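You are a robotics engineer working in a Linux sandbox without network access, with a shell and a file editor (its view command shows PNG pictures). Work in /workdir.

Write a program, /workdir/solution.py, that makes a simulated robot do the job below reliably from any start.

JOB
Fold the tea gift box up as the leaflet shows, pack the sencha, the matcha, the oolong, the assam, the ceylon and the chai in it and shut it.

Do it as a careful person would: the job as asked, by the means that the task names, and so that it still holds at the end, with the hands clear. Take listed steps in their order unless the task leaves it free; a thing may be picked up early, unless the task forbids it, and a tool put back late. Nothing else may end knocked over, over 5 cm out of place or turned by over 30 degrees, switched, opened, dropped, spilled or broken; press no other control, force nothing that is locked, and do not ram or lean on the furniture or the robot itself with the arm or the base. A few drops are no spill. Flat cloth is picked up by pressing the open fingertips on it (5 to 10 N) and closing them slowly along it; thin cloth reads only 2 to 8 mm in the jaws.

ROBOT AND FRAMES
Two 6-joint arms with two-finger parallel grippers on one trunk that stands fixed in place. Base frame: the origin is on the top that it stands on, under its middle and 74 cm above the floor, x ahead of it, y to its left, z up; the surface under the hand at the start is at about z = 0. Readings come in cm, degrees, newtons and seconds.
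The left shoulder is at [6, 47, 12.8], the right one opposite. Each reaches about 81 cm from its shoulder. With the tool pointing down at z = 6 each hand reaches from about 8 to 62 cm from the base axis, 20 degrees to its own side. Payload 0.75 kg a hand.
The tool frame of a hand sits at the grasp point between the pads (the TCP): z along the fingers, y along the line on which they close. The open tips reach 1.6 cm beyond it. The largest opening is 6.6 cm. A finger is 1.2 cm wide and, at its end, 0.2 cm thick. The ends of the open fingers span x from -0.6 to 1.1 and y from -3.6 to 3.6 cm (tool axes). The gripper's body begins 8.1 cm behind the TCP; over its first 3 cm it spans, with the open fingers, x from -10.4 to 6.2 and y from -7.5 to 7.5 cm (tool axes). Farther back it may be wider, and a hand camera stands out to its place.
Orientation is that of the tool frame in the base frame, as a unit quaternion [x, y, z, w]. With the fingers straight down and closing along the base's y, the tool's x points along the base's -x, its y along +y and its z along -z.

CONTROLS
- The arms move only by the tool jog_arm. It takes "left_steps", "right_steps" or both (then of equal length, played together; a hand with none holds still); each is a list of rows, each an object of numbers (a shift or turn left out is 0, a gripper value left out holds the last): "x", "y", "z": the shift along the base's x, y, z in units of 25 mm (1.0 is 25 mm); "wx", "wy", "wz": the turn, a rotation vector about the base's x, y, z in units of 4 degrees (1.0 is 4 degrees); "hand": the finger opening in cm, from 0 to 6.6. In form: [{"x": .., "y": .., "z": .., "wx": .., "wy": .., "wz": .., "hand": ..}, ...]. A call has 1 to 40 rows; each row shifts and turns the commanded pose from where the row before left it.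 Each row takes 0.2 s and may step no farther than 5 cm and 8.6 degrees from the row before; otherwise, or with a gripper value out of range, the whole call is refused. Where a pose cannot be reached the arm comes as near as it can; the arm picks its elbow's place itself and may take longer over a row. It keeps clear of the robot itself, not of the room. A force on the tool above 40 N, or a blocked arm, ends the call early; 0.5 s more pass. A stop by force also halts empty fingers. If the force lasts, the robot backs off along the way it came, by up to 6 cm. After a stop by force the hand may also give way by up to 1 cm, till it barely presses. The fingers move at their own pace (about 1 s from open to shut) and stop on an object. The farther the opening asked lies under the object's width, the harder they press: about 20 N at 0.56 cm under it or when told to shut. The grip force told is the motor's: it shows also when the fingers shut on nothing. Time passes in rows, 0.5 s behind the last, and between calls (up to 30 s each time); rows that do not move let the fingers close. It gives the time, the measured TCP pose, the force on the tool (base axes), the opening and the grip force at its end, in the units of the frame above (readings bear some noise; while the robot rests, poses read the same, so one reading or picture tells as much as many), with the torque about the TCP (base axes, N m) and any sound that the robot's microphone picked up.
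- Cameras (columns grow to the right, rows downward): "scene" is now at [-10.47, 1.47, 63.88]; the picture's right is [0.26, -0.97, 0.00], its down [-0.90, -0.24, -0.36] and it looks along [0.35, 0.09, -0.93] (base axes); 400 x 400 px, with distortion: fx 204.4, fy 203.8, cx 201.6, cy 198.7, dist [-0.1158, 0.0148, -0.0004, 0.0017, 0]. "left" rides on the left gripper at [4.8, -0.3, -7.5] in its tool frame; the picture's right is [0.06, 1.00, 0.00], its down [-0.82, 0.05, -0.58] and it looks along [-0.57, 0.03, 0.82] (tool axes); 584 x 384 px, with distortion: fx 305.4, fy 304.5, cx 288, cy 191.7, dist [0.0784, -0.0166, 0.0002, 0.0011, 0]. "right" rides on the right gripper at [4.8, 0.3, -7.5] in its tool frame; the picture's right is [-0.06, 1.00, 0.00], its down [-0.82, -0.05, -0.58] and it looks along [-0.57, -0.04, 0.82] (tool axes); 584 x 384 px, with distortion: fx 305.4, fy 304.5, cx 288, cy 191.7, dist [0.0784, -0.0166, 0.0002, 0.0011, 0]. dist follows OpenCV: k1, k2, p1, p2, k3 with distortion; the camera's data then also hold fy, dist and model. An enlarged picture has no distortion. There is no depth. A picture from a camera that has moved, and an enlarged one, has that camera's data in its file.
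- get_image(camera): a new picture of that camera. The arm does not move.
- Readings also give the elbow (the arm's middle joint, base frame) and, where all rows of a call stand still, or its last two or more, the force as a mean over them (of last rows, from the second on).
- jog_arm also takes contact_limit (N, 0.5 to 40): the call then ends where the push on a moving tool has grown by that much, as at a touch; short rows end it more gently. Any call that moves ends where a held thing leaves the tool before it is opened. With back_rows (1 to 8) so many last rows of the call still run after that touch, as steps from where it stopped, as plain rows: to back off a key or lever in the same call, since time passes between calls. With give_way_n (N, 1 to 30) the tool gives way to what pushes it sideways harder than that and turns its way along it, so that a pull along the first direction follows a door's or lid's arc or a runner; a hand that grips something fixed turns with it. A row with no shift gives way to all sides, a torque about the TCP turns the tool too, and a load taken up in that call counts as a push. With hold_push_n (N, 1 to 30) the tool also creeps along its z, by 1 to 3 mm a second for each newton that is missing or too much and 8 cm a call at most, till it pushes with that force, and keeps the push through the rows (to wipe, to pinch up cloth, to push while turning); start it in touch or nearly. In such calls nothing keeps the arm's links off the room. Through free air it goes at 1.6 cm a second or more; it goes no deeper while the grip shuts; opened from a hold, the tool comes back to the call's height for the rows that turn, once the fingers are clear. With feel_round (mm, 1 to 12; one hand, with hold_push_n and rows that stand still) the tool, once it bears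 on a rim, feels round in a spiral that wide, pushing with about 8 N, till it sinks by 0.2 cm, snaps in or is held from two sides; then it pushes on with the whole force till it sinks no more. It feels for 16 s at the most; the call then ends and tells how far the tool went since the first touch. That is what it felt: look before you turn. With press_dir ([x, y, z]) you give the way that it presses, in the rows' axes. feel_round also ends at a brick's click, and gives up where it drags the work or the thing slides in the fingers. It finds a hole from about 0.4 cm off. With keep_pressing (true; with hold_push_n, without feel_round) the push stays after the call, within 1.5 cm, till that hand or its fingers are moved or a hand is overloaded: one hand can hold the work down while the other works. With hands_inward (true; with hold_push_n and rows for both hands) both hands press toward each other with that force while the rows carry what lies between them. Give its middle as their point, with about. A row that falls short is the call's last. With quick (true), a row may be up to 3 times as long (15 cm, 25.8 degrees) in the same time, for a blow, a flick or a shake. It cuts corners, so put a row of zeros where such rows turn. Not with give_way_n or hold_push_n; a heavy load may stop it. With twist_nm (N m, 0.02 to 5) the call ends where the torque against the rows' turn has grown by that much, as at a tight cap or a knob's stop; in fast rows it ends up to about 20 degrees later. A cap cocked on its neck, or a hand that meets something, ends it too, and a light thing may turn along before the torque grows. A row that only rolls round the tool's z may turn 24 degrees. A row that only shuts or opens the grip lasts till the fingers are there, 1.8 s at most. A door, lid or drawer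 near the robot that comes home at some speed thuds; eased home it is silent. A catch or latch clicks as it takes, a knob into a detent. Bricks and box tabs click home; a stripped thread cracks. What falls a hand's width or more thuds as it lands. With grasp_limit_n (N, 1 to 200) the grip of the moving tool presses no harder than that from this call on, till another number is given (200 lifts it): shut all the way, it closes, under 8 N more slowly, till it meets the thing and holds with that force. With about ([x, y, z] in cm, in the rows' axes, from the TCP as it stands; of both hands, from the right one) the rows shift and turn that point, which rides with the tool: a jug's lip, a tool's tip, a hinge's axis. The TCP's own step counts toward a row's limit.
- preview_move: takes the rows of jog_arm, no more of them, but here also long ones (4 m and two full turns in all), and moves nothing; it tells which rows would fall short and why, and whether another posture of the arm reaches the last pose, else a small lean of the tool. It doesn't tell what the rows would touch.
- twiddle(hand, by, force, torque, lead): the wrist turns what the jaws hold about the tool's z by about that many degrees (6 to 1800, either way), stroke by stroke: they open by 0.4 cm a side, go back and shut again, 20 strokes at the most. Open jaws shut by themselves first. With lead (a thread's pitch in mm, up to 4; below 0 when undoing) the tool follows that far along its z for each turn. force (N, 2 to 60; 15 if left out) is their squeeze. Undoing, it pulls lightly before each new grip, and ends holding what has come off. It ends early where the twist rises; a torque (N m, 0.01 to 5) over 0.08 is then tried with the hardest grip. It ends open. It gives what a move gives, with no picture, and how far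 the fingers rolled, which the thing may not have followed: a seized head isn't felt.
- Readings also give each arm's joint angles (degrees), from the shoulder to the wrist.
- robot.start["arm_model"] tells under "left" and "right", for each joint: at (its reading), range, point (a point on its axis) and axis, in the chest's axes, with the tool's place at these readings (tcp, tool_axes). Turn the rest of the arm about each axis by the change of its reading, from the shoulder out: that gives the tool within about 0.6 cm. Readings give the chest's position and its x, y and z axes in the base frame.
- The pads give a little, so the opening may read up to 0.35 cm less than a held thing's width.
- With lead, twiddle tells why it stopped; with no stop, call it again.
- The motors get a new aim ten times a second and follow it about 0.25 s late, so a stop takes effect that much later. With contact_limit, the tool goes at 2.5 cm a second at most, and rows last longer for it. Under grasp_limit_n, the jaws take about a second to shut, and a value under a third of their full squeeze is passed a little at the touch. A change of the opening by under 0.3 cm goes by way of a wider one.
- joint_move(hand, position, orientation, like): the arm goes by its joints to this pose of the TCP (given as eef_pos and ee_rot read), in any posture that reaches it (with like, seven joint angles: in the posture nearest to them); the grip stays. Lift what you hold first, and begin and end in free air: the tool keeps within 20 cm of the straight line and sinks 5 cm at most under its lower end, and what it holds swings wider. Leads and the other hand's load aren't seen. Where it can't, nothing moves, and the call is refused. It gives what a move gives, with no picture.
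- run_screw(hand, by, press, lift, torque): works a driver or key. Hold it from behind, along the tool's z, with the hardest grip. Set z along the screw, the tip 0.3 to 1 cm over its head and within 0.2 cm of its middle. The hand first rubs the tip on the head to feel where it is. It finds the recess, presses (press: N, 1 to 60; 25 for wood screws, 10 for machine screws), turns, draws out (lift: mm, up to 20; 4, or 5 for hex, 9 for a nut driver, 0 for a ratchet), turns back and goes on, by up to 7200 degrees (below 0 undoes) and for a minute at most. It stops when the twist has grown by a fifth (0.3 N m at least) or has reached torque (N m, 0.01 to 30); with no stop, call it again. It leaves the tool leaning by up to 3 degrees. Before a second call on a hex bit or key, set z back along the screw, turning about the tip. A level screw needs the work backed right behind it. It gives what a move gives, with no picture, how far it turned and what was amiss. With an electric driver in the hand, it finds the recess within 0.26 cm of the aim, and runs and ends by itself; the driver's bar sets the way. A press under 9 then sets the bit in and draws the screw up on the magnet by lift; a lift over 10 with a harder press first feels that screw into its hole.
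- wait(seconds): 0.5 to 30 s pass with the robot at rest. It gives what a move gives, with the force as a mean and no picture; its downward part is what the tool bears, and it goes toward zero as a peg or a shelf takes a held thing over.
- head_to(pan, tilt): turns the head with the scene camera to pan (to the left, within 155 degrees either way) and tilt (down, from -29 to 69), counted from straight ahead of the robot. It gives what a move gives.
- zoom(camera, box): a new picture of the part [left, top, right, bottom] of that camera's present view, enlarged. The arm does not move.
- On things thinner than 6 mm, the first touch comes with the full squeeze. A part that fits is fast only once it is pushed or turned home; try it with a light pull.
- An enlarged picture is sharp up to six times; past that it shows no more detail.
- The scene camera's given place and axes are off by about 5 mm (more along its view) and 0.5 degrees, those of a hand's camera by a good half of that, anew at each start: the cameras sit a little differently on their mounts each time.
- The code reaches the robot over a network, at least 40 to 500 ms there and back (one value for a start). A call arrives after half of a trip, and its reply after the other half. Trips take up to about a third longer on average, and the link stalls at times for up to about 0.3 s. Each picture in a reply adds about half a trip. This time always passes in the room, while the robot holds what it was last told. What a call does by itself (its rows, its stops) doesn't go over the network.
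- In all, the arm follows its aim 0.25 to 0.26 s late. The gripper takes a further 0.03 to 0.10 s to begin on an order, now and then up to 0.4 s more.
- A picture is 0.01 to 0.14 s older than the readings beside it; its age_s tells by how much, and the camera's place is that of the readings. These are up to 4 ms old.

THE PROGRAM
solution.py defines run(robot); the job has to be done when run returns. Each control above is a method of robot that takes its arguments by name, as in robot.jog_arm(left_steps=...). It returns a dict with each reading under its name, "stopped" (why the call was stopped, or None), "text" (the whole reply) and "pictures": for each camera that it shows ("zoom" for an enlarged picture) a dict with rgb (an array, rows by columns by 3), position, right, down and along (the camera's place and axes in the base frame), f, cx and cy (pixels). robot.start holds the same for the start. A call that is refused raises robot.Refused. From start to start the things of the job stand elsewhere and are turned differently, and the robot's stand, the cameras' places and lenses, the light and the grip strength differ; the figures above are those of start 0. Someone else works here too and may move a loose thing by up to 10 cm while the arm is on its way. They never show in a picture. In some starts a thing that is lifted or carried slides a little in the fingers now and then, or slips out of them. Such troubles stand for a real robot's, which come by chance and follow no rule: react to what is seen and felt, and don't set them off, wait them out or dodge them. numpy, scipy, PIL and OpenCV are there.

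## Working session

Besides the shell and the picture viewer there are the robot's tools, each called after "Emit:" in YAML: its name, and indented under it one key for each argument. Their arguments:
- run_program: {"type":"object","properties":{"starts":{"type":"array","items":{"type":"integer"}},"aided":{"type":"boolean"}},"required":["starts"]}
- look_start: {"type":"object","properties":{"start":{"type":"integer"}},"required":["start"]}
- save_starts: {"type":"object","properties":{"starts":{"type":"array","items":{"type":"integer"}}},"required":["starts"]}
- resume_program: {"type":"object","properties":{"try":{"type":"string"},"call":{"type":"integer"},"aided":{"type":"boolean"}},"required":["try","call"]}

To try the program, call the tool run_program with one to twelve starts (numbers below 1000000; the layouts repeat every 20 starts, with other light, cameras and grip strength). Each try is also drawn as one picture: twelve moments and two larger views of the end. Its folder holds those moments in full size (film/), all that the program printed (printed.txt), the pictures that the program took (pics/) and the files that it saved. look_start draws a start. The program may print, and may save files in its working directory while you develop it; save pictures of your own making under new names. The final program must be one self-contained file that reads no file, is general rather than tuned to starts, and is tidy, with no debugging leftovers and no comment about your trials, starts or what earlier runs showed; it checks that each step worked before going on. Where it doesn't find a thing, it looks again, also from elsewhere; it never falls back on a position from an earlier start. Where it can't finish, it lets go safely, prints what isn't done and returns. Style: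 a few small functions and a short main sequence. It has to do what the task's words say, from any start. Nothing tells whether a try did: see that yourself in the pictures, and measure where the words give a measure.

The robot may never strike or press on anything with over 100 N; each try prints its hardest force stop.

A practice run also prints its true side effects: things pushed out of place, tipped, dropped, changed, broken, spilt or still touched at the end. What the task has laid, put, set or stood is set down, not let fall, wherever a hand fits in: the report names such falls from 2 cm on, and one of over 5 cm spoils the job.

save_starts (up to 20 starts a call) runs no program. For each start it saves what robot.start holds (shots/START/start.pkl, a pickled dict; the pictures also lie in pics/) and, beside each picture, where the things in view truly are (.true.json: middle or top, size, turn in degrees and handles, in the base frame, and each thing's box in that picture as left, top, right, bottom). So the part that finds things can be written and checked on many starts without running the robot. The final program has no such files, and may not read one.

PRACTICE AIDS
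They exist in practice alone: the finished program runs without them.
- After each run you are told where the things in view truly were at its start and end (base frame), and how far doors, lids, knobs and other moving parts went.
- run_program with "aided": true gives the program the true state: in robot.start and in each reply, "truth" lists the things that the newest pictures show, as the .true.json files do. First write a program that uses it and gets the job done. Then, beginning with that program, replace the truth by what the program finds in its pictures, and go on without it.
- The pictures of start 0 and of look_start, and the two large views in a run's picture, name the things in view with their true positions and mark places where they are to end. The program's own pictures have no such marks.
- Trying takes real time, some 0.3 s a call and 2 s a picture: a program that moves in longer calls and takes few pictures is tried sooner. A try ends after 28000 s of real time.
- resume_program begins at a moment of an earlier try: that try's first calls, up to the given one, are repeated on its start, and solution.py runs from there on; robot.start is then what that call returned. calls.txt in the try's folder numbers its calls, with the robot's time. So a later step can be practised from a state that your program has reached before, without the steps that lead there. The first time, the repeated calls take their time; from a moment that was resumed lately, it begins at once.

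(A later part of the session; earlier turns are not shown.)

```bash
cd /workdir && ls
```

```text
__pycache__
arm.py
base.py
cal.pkl
dbg.py
fake.py
find.py
finger.pkl
job.py
log.txt
mk.sh
mont.py
old
pics
runs
shots
solution.py
start0
tools.py
vis.py
```

```bash
cd /workdir && cat base.py arm.py
```

```text
from collections import namedtuple

import cv2
import numpy as np
from scipy.linalg import block_diag
from scipy.ndimage import gaussian_filter1d, map_coordinates, maximum_filter1d
from scipy.optimize import least_squares
from scipy.spatial.transform import Rotation

SIDE = {"left": 1, "right": -1}
UP = np.array([0.0, 0.0, 1.0])

# ---------------------------------------------------------------- geometry


def unit(v):
    return np.asarray(v, float) / np.linalg.norm(v)


def turn(axis, degrees):
    return cv2.Rodrigues(unit(axis) * np.radians(degrees))[0]


def pose(position, axes=np.eye(3)):
    frame = np.eye(4)
    frame[:3, :3], frame[:3, 3] = axes, position
    return frame


def turn_about(point, axis, degrees):
    axes = turn(axis, degrees)
    return pose(point - axes @ point, axes)


def carry(frame, points):
    return np.asarray(points, float) @ frame[:3, :3].T + frame[:3, 3]


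def nudge(six, pivot):
    """A shift (cm) and a turn (rotation vector, degrees) about the pivot."""
    axes = cv2.Rodrigues(np.radians(six[3:]))[0]
    return pose(six[:3] + pivot - axes @ pivot, axes)


def between(start, end):
    """The shift and turn that take one pose to another."""
    return np.r_[end[:3, 3] - start[:3, 3], Rotation.from_matrix(end[:3, :3] @ start[:3, :3].T).as_rotvec(degrees=True)]


# ---------------------------------------------------------------- the arms

JOINTS = [0, 1, 3, 4, 5, 6]  # the third of the seven readings is no joint
LAG = np.array([0.2, 0.55, 0.55, 0.4, 0.45, 0.25])  # degrees that friction keeps each joint behind its aim
STIFFNESS = np.array([1.2, 4.5, 4.5, 2.0, 3.0, 1.0])  # N m per degree
PLAY = np.diag([0.08, 0.08, 0.08, 0.4, 0.4, 0.3]) ** 2  # how far the hand strays from its calibration
TIP = np.array([0.39, 0.0, 1.56])  # the middle of the shut fingers' end, in the tool frame
OPEN = 6.6

# A stretch of a hand's way: the tool's true pose at its end, its push there (N), cm a row, the jaws' opening.
Leg = namedtuple("Leg", "pose push step width", defaults=(np.zeros(3), 4.0, None))


class Failure(Exception):
    """A step of the job can't be done."""


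def finger_edges(width):
    """Points on the fingers' outlines as the hand camera sees them, the edges' directions and the finger's side."""
    lines = [((0.88, 0, 1.55), (-0.1, 0, 1.57)), ((-0.1, 0, 1.57), (-1.6, 0.41, -2.5)),
             ((1.49, 1.51, -1.5), (0.88, 0.2, 1.55))]
    rows = [(((1 - t) * a + t * b + (0, width / 2, 0)) * (1, s, 1), (b - a) * (1, s, 1), s)
            for s in (1, -1) for a, b in np.array(lines) for t in np.linspace(0.15, 0.85, 10)]
    return map(np.array, zip(*rows))


def camera_mount(view, tool, width):
    """The hand camera's place in the tool frame, found from where the fingers show."""
    mount = np.linalg.inv(tool) @ view.place
    points, along, side = finger_edges(width)
    shift = np.zeros(3)
    for reach in (25, 10, 4):
        at, on, *moved = (view.pixels(points + d, pose(shift) @ mount) for d in (0, 0.01 * along, *(-0.01 * np.eye(3))))
        normal = (on - at) @ [[0, 1], [-1, 0]] * side[:, None]
        normal /= np.linalg.norm(normal, axis=1, keepdims=True)
        steps = np.arange(-reach, reach + 1)
        light = sample(view.light, at[:, None] + steps[None, :, None] * normal[:, None])
        rise = np.maximum(np.diff(light), 0) * (light[:, :-1] < 0.5)
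        peak = rise * (np.abs(np.arange(2 * reach) - rise.argmax(1)[:, None]) <= 2)
        off = peak @ (steps[:-1] + 0.5) / (peak.sum(1) + 1e-9)
        slopes = np.stack([((m - at) * normal).sum(1) / 0.01 for m in moved], 1)
        good = peak.sum(1) > 0.1
        shift += least_squares(lambda d: np.r_[(slopes @ d - off)[good], (shift + d) / 0.3], np.zeros(3), loss="cauchy").x
    return pose(shift) @ mount


class Arm:
    """One arm: where its hand truly is, and which aims take it along a way."""

    def __init__(self, hand, start):
        self.hand, self.side = hand, SIDE[hand]
        model = start["arm_model"][hand]
        self.zero, self.range, self.axes, self.points = (
            np.array(model[k], float)[JOINTS] for k in ("at", "range", "axis", "point"))
        self.points += start["chest position"]
        self.range[2, 0] = 15  # the elbow is never quite stretched
        self.home = pose(np.add(model["tcp"], start["chest position"]),
                         Rotation.from_matrix(np.transpose(model["tool_axes"])).as_matrix())
        self.bias = np.zeros(9)  # of the six joints and of the arm's foot
        self.bias_spread = np.diag([1.2, 1.2, 1.2, 2.5, 2, 2.5, 0.9, 0.9, 0.3]) ** 2
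        self.stray = np.zeros(6)
        self.sag = np.array([0, -0.5, -0.45, 0, -0.15, 0])  # degrees that its weight takes each joint off its aim
        self.read(start)
        self.restart()
        self.mount = camera_mount(View(start["pictures"][hand]), self.reading, self.width)

    def chain(self, joints):
        """The tool's pose at these joint angles, and how each joint shifts and turns it (per degree)."""
        frame, axes, points = np.eye(4), [], []
        for axis, point, angle in zip(self.axes, self.points, joints - self.zero):
            axes.append(frame[:3, :3] @ axis)
            points.append(carry(frame, point))
            frame = frame @ turn_about(point, axis, angle)
        tool = frame @ self.home
        return tool, np.hstack([np.radians(np.cross(axes, tool[:3, 3] - points)), axes]).T

    def solve(self, target, joints):
        """The joint angles near the given ones that put the tool at the target."""
        weight = np.array([1, 1, 1, 0.3, 0.3, 0.3])
        for _ in range(40):
            tool, slopes = self.chain(joints)
            miss, slopes = between(tool, target) * weight, slopes * weight[:, None]
            if np.abs(miss).max() < 0.004:
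                break
            step = np.linalg.solve(slopes.T @ slopes + 2e-4 * np.eye(6), slopes.T @ miss)
            joints = np.clip(joints + step / max(1, np.abs(step).max() / 15), *self.range.T)
        return joints

    def true_pose(self, joints):
        tool = pose(self.bias[6:]) @ self.chain(joints + self.bias[:6])[0]
        return nudge(self.stray, tool[:3, 3]) @ tool

    def joints_for(self, target, joints):
        target = pose(-self.bias[6:]) @ nudge(-self.stray, target[:3, 3]) @ target
        return self.solve(target, joints + self.bias[:6]) - self.bias[:6]

    def read(self, reply):
        self.reading = pose(reply[self.hand + "_eef_pos"], Rotation.from_quat(reply[self.hand + "_ee_rot"]).as_matrix())
        self.joints = self.solve(self.reading, np.array(reply[self.hand + "_joint angles"])[JOINTS])
        self.tool = self.true_pose(self.joints)
        self.width = reply[self.hand + "_width"]
        self.force = np.array(reply[self.hand + "_wrist_force"])

    def row(self, target, push):
        """The row that takes the tool to this true pose, pushing with that force, in spite of friction."""
        wish = self.joints_for(target, self.wish)
        lean = np.degrees(self.chain(wish)[1][:3].T @ push) / 100 / STIFFNESS
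        self.drag = np.clip(self.drag + (wish + lean - self.wish - self.lean) / 0.12, -1, 1)
        self.wish, self.lean, self.goal, self.push = wish, lean, target, push
        step = between(self.aim, self.chain(wish + lean + LAG * self.drag + self.sag)[0])
        step /= max(1, np.linalg.norm(step[:3]) / 4.9, np.linalg.norm(step[3:]) / 8.5)
        self.aim = nudge(step, self.aim[:3, 3]) @ self.aim
        return dict(zip(("x", "y", "z", "wx", "wy", "wz"), (step / [2.5, 2.5, 2.5, 4, 4, 4]).tolist()))

    def rows(self, way):
        rows = []
        for leg in way:
            start, push = self.goal, self.push
            span = between(start, leg.pose)
            count = max(np.linalg.norm(span[:3]) / leg.step, np.linalg.norm(span[3:]) / 7,
                        np.linalg.norm(leg.push - push) / 7, 0.01)
            for t in np.linspace(0, 1, int(np.ceil(count)) + 1)[1:]:
                row = self.row(nudge(span * t, start[:3, 3]) @ start, push + t * (leg.push - push))
                rows.append(row if leg.width is None else row | {"hand": float(leg.width)})
        return rows

    def restart(self):
        """Goes on from where the arm stands."""
        self.aim, self.goal, self.wish = self.reading, self.tool, self.joints
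        self.push, self.lean, self.drag = np.zeros(3), np.zeros(6), np.zeros(6)

    def learn_sag(self):
        """After a move through free air: aims off by what the joints fell short."""
        self.sag = np.clip(self.sag + 0.5 * np.clip(self.wish - self.joints, -0.6, 0.6), -1.5, 1.5)

    def tip(self, offset=0.0):
        return carry(self.tool, TIP + (0, offset, 0))


def hand_pose(tip, pointing, closing, offset=0.0):
    """The tool's pose with the fingers' end (or a point `offset` beside it) at `tip`."""
    z = unit(pointing)
    y = unit(closing - z * np.dot(closing, z))
    axes = np.column_stack([np.cross(y, z), y, z])
    return pose(tip - axes @ (TIP + (0, offset, 0)), axes)


class Station:
    """The robot with its two arms, and what is known of the box."""

    def __init__(self, robot):
        self.robot = robot
        self.arms = {hand: Arm(hand, robot.start) for hand in SIDE}
        self.overview = View(robot.start["pictures"]["scene"])
        self.scene_shift = np.eye(4)
        self.box = {name: 0.0 for name in NAMES[1:]}

    def take(self, reply):
        for arm in self.arms.values():
            arm.read(reply)
        return reply

    def frame(self, panel="floor"):
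        return panel_frames(self.box)[panel]

    def spot(self, hand, x, y, z):
        """A point given in the box's axes, with y counted toward the hand's own side."""
        return carry(self.frame(), (x, SIDE[hand] * y, z))

    def finger(self, hand, tip, tilt, swing, twist=None, offset=0.0):
        """The hand's pose with its fingers' end at `tip`.

        It leans by `tilt` toward its own side, turned by `swing` toward the lid. The jaws' line is turned
        by `twist` in the same way; `offset` picks a point on it, outward from the middle."""
        s = SIDE[hand]
        lean, jaws = (turn(UP, self.box["yaw"] - s * a)[:, 1] for a in (swing, swing if twist is None else twist))
        pointing = -UP * np.cos(np.radians(tilt)) - s * lean * np.sin(np.radians(tilt))
        return hand_pose(tip, pointing, jaws, s * offset)

    def over(self, hand, target, height=7.0, width=None):
        """A way up, across at that height and down to the target."""
        def raised(at):
            return pose(UP * max(0.0, height + 3.3 * abs(at[2, 1]) - carry(at, TIP)[2])) @ at

        return [Leg(raised(self.arms[hand].goal)), Leg(raised(target), width=width), Leg(target, step=3)]

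    def move(self, ways, free=False, **options):
        """Takes hands along their ways, side by side. With `free` they end in free air."""
        rows = {hand: self.arms[hand].rows(way) for hand, way in ways.items()}
        count = max(map(len, rows.values()))
        for first in range(0, count, 40):
            steps = {hand + "_steps": (row + [{"x": 0}] * count)[:count][first:first + 40] for hand, row in rows.items()}
            if self.take(self.robot.jog_arm(**steps, **options))["stopped"]:
                for hand in ways:
                    self.arms[hand].restart()
                raise Failure("a move was stopped")
        if free:
            for hand in ways:
                self.arms[hand].learn_sag()

    def settle(self, hand, within=0.12):
        """Corrects a hand that stands in free air till it is at its goal."""
        arm = self.arms[hand]
        for _ in range(2):
            if np.linalg.norm(arm.tool[:3, 3] - arm.goal[:3, 3]) > within:
                self.move({hand: [Leg(arm.goal)]}, free=True)

    def hand_view(self, hand):
        arm = self.arms[hand]
        view = View(self.robot.get_image(camera=hand)["pictures"][hand])
        view.place = arm.tool @ arm.mount
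        return view

    def scene_view(self, points):
        """An enlarged picture of the part of the scene that holds these points."""
        pixels = self.overview.pixels(points, self.scene_shift @ self.overview.place)
        middle, half = (pixels.max(0) + pixels.min(0)) / 2, np.ptp(pixels, axis=0).max() / 2 + 6
        box = np.clip(np.r_[middle - half, middle + half], 0, np.tile(self.overview.light.shape[::-1], 2))
        return View(self.robot.zoom(camera="scene", box=box.astype(int).tolist())["pictures"]["zoom"], self.scene_shift)

    def box_view(self):
        frames = panel_frames(self.box)
        return self.scene_view(np.vstack([carry(frames[n], np.pad(PANELS[n][3], ((0, 0), (0, 1)))) for n in NAMES]))

    def look(self, panels=(), moved=0.4):
        """Finds anew where the box lies and how far these panels are folded."""
        loose = {"x": moved, "y": moved, "yaw": 4 * moved, **{name: 10.0 for name in panels}}
        self.box, _, quality, _ = fit_box(self.box_view(), self.box, loose)
        return quality

    def calibrate(self, hand):
        """Learns from the blank in the hand's picture how the arm truly stands."""
        arm = self.arms[hand]
        arm.stray = np.zeros(6)
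        view = self.hand_view(hand)
        view.place = arm.true_pose(arm.joints) @ arm.mount
        tool = arm.true_pose(arm.joints)
        slopes = np.hstack([arm.chain(arm.joints)[1], np.eye(6)[:, :3]])
        spread = slopes @ arm.bias_spread @ slopes.T + PLAY
        _, shift, quality, left = fit_box(view, self.box, {}, spread, tool[:3, 3])
        seen = shift @ tool
        gain = arm.bias_spread @ slopes.T @ np.linalg.inv(spread)
        arm.bias += gain @ between(tool, seen)
        arm.bias_spread -= gain @ (spread - left) @ gain.T
        arm.stray = between(arm.true_pose(arm.joints), seen)
        arm.tool = seen
        arm.goal = arm.true_pose(arm.wish)
        return quality, between(tool, seen), arm.stray
```

```bash
cd /workdir && cat job.py
```

```text
# ---------------------------------------------------------------- folding

OTHER = {"left": "right", "right": "left"}
CREASE = 0.084  # N cm per degree and cm of crease


def spring_back(angle):
    """How far a crease springs back from this angle."""
    return min(angle, 10 + 0.34 * angle)


def sweep(st, panel, spot, angles):
    """Where a spot of the flat blank goes as its panel folds through the angles, and the push that this takes."""
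    _, point, axis, outline = PANELS[panel]
    lever = np.linalg.norm(np.cross([spot[0] - point[0], spot[1] - point[1], 0], axis))
    stiffness = CREASE * np.linalg.norm(np.subtract(outline[0], outline[-1]))
    for angle in angles:
        frame = panel_frames({**st.box, panel: angle})[panel]
        moment = stiffness * np.clip(angle - st.box[panel], 0, spring_back(angle))
        yield angle, carry(frame, spot), frame[:3, 2] * moment / lever


def arc(start, end, gap=10):
    return np.linspace(start, end, int(np.ceil(abs(end - start) / gap)) + 1)


def bent(st, panel, angle):
    """Notes where a panel comes to rest once it was folded to this angle."""
    st.box[panel] = max(st.box[panel], angle - spring_back(angle))


def get_ready(st):
    """Finds the blank, and learns from it how the cameras and the arms truly stand."""
    st.box.update(find_blank(st.overview))
    st.move({hand: [Leg(st.finger(hand, st.spot(hand, -3, 18, 14), 10, 15))] for hand in SIDE}, free=True)
    loose, spread = {"x": 0.7, "y": 0.7, "yaw": 2.0}, np.diag([0.01, 0.01, 0.8, 0.01, 0.01, 0.01]) ** 2
    st.box, st.scene_shift, _, _ = fit_box(st.box_view(), st.box, loose, spread)
    for x, y, z, tilt, swing, twist in ((-6, 11, 10, 10, 15, 15), (-4, 11, 6, 15, 40, 75), (-3, 11, 5, 35, 30, 20)):
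        st.move({hand: [Leg(st.finger(hand, st.spot(hand, x, y, z), tilt, swing, twist))] for hand in SIDE}, free=True)
        for hand in SIDE:
            st.calibrate(hand)


def hold_down(st, hand, x, y, ways=None):
    """Pins the card to the table with the shut fingers, while the other hand goes its way."""
    arm = st.arms[hand]
    down = st.finger(hand, st.spot(hand, x, y, CARD), 25, 35, 0)
    way = st.over(hand, pose(1.2 * UP) @ down, width=0) + [Leg(down, step=0.6), Leg(down, -15 * UP)]
    st.move({hand: way, **(ways or {})})
    missing = 27 - arm.force[2]
    if abs(missing) > 3:
        st.move({hand: [Leg(down, arm.push - 0.8 * missing * UP)]})


def lift_ear(st, hand):
    """Bends a back ear off the table by the friction of a fingertip that pushes on its edge."""
    s, side, ear = SIDE[hand], f"{hand} side", f"{hand} back ear"
    edge, out = np.array([10.5, s * 11.86, 0]), unit([1, s * 1.85, 0])

    def at(point):
        return st.finger(hand, point, 20, 28.4, offset=3.3)

    floor = st.frame()
    hold_down(st, OTHER[hand], 3.5, 1.5, {hand: st.over(hand, at(carry(floor, edge + 0.5 * out + UP)), width=OPEN)})
    st.calibrate(hand)
    st.move({hand: [Leg(at(carry(floor, edge + 0.45 * out + 0.05 * UP)), step=0.3),
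                    Leg(at(carry(floor, edge - 0.1 * out)), -floor[:3, :3] @ out * 8, 0.3)]})
    touch = carry(np.linalg.inv(floor), st.arms[hand].tip(3.3 * s))
    log('   touch', touch, (touch - edge) @ out)
    way = []
    for angles in ((0, 0), (6, 16), (7, 30), (7, 42)):
        frame = panel_frames({**st.box, side: angles[0], ear: angles[1]})[ear]
        way.append(Leg(at(carry(frame, touch + 0.2 * UP) - 0.2 * UP), -23 * frame[:3, :3] @ out, 0.25))
    st.move({hand: way})
    st.move({hand: [Leg(pose(floor[:3, :3] @ out * 1.5) @ st.arms[hand].goal, step=0.5),
                    Leg(lower_finger(st, hand, 45)(st.spot(hand, 11.2, 13.2, 1.5)))]}, free=True)
    st.box[ear] = 15
    st.look([ear])


def lower_finger(st, hand, swing, tilt=45):
    """Gives the poses of an open hand that leans so, by the place of its lower fingertip."""
    return lambda point: st.finger(hand, point, tilt, swing, offset=np.copysign(OPEN / 2, tilt))


def raise_panel(st, hand, at, panel, spot, start, most):
    """Bends a panel up with the finger that lies under that spot, and draws the finger out."""
    path = list(sweep(st, panel, spot, arc(start, most)))
    way = [Leg(at(point), push, 0.7) for _, point, push in path]
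    back = [Leg(leg.pose, step=1.2) for leg, (angle, _, _) in zip(way, path) if angle > most / 3][::-1]
    out = pose(-3 * back[-1].pose[:3, 2] * (1, 1, 0.3)) @ back[-1].pose
    st.move({hand: way + way[-1:] * 4 + back + [Leg(out, step=1.5)]})
    bent(st, panel, most)


def wedge_under_side(st, hand):
    """Slides a fingertip under the raised ear to the side's corner, and bends the side up from there."""
    s, side = SIDE[hand], f"{hand} side"
    st.calibrate(hand)
    path = ((10.9, 12.9, 0.1), (9.4, 11.6, 0.05), (5.8, 11.5, 0.1))
    at = lower_finger(st, hand, 45)
    st.move({hand: [Leg(at(st.spot(hand, *point)), step=0.5) for point in path]})
    raise_panel(st, hand, at, side, (5.3, s * 11.4, -0.15), 10, 70)
    st.look([side, f"{hand} back ear"])


def crease_side(st, hand, most=148):
    """Presses a raised side well past the upright, so that it springs back to there."""
    s, side = SIDE[hand], f"{hand} side"
    path = list(sweep(st, side, (0, s * 11.65, -0.3), arc(st.box[side], most)))
    way = [Leg(st.finger(hand, point, np.interp(angle, (45, 100), (42, 25)), 40, 0), push, 0.6) for angle, point, push in path]
    start = pose(st.frame()[:3, :3] @ (0, 2 * s, 0.8)) @ way[0].pose
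    hold_down(st, OTHER[hand], 0, 1.5, {hand: st.over(hand, start, width=0)})
    st.move({hand: way + way[-1:] * 8})
    back = [Leg(leg.pose, step=1.2) for leg, (angle, _, _) in zip(way, path) if 65 < angle < most - 20][::-1]
    st.move({hand: back + [Leg(pose(st.frame()[:3, :3] @ (0, 3 * s, 1)) @ back[-1].pose)]})
    bent(st, side, most)
    st.look([side, f"{hand} back ear"])


def clear_of(st, hand):
    """The way of a hand to its waiting place beside the box."""
    return st.over(hand, st.finger(hand, st.spot(hand, 0, 18, 9), 15, 30))


def grip_side(st, hand, x, ways=None):
    """Pinches a standing side from above."""
    side = f"{hand} side"
    grip = st.finger(hand, carry(st.frame(side), (x, SIDE[hand] * 9.8, CARD / 2)), 90 - st.box[side], 0)
    way = st.over(hand, pose(-4 * grip[:3, 2]) @ grip, width=3.5) + [Leg(grip, step=1.2)]
    st.move({hand: way, **(ways or {})}, free=True)
    st.move({hand: [Leg(grip, width=0)] * 3})


def shift_box(st, hand, shift):
    """Slides the box along the table by the side that the hand holds."""
    st.move({hand: [Leg(pose(shift) @ st.arms[hand].goal, step=1)]})
    st.box["x"] += shift[0]
    st.box["y"] += shift[1]
    st.look(moved=0.6)


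def finger_under(st, hand, under, roll=18):
    """The other hand tips the box by the side that it holds, while a finger goes under the raised edge."""
    other = OTHER[hand]
    grip, crease = st.arms[other].goal, st.spot(other, 0, 8.15, 0)

    def tipped(angle):
        return turn_about(crease, st.frame()[:3, 0], SIDE[hand] * angle) @ grip

    before = pose(-3.5 * under[:3, 2] * (1, 1, 0.6)) @ under
    st.move({other: [Leg(tipped(a), step=1) for a in arc(0, roll, 6)], hand: st.over(hand, before, 6, OPEN)})
    st.hand_view(hand)
    st.move({hand: [Leg(under, step=0.8)]})
    down = tipped(8)
    st.move({other: [Leg(down)] * 2 + [Leg(down, width=3.5)] * 3 + [Leg(pose(4 * UP) @ down, step=2)]})


def raise_other_side(st, hand):
    other = OTHER[hand]
    grip_side(st, other, 3, {hand: clear_of(st, hand)})
    shift = st.frame()[:3, :3] @ (-1.8, 10 - st.box["y"], 0)
    shift_box(st, other, shift)
    at = lower_finger(st, hand, 30)
    finger_under(st, hand, at(st.spot(hand, 1.5, 11, 0.5)))
    hold_down(st, other, 0, 1.5)
    raise_panel(st, hand, at, f"{hand} side", (1.5, SIDE[hand] * 11.3, -0.15), 20, 80)
    st.look([f"{hand} side"])


def fold_ear(st, hand, end, most=153):
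    """The inner finger swings an ear in; then the jaws squeeze it toward its side, so that it stays square."""
    s, ear, ahead = SIDE[hand], f"{hand} {end} ear", 1 if end == "back" else -1

    def at(x, y, offset):
        return st.finger(hand, st.spot(hand, ahead * x, y, 3.0), 10, 90, 0, offset)

    def beside(angle):
        along, off = np.cos(np.radians(angle)), np.sin(np.radians(angle))
        return 6.3 + 3.3 * along + 1.0 * off, 8.15 - 3.3 * off + 0.7 * along

    way = [Leg(at(*beside(angle), -OPEN / 2), step=0.8) for angle in arc(max(st.box[ear], 0), 125, 15)]
    start = at(*beside(max(st.box[ear], 0) - 25), -OPEN / 2)
    hold_down(st, OTHER[hand], -2 * ahead, 2, {hand: st.over(hand, start, 6, OPEN)})
    gap = 0.3 + 3.4 * np.tan(np.radians(180 - most))
    way += [Leg(at(3.5, 8.35, w / 2), step=0.8, width=w) for w in (4.2, 3.4, 2.7, gap)]
    apart = at(4.5, 8.9, 2.6)
    st.move({hand: way + way[-1:] * 9 + [Leg(apart, width=5.2)] * 2 + [Leg(pose(4 * UP) @ apart, step=2)]})
    bent(st, ear, most)
    st.look([ear, f"{hand} side"])


def raise_front(st):
    grip_side(st, "right", -1, {"left": clear_of(st, "left")})
    at = lower_finger(st, "left", 90, -45)
    finger_under(st, "left", at(st.spot("left", -14.8, 4.5, 0.4)), 24)
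    hold_down(st, "right", 1, 2)
    raise_panel(st, "left", at, "front", (-14.8, 4.5, -0.15), 10, 85)
    st.look(["front", "inner"])


def roll_front(st):
    """One finger rolls the inner wall over the ears while the other backs the front wall; then they pinch."""
    def between_tips(outer, inner, **leg):
        (x, z), (dx, dz) = outer, np.subtract(inner, outer)
        width = np.hypot(dx, dz)
        tilt = -np.degrees(np.arctan2(dz, dx))
        return st.finger("left", st.spot("left", x, 3.5, z), tilt, 90, offset=-width / 2), width

    def on_inner(front, roll, reach):
        frame = panel_frames({**st.box, "front": front, "rim": roll / 2, "inner": roll / 2})["inner"]
        return carry(np.linalg.inv(st.frame()) @ frame, (-11.8 - reach, 0, -0.1))[[0, 2]]

    way = []
    for front, roll in ((st.box["front"] - 22, 0), (st.box["front"], 0), (70, 5), (85, 15), (90, 35)):
        inner = on_inner(front, roll, 3.0)
        at, width = between_tips(inner - (3.1, 2.5), inner)
        way.append(Leg(at, step=0.8, width=width))
    start = way.pop(0)
    st.move({"left": st.over("left", start.pose, 6, start.width)})
    st.move({"left": way})
    for roll, height, reach in ((60, 4.2, 3), (75, 3.9, 3), (90, 3.6, 3), (105, 3.3, 3), (120, 3, 3.1), (135, 2.5, 3.2),
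                                (150, 1.9, 3.4), (165, 1.2, 3.7), (180, 0.9, 3.8)):
        at, width = between_tips((-6.8, height), on_inner(90, roll, reach))
        down = -UP * 11 * np.sin(np.radians(roll))
        way = [Leg(at, down, 0.4, width - 0.4 * roll / 180)]
        st.move({"left": way})
    st.move({"left": [Leg(at, width=0)] * 6})
    st.hand_view("left")
    st.move({"left": [Leg(at, width=3)] * 3 + [Leg(pose(6 * UP) @ at, step=1.5)]})
    st.box.update(front=90, rim=90, inner=90)
    st.look(["front", "inner"])
```

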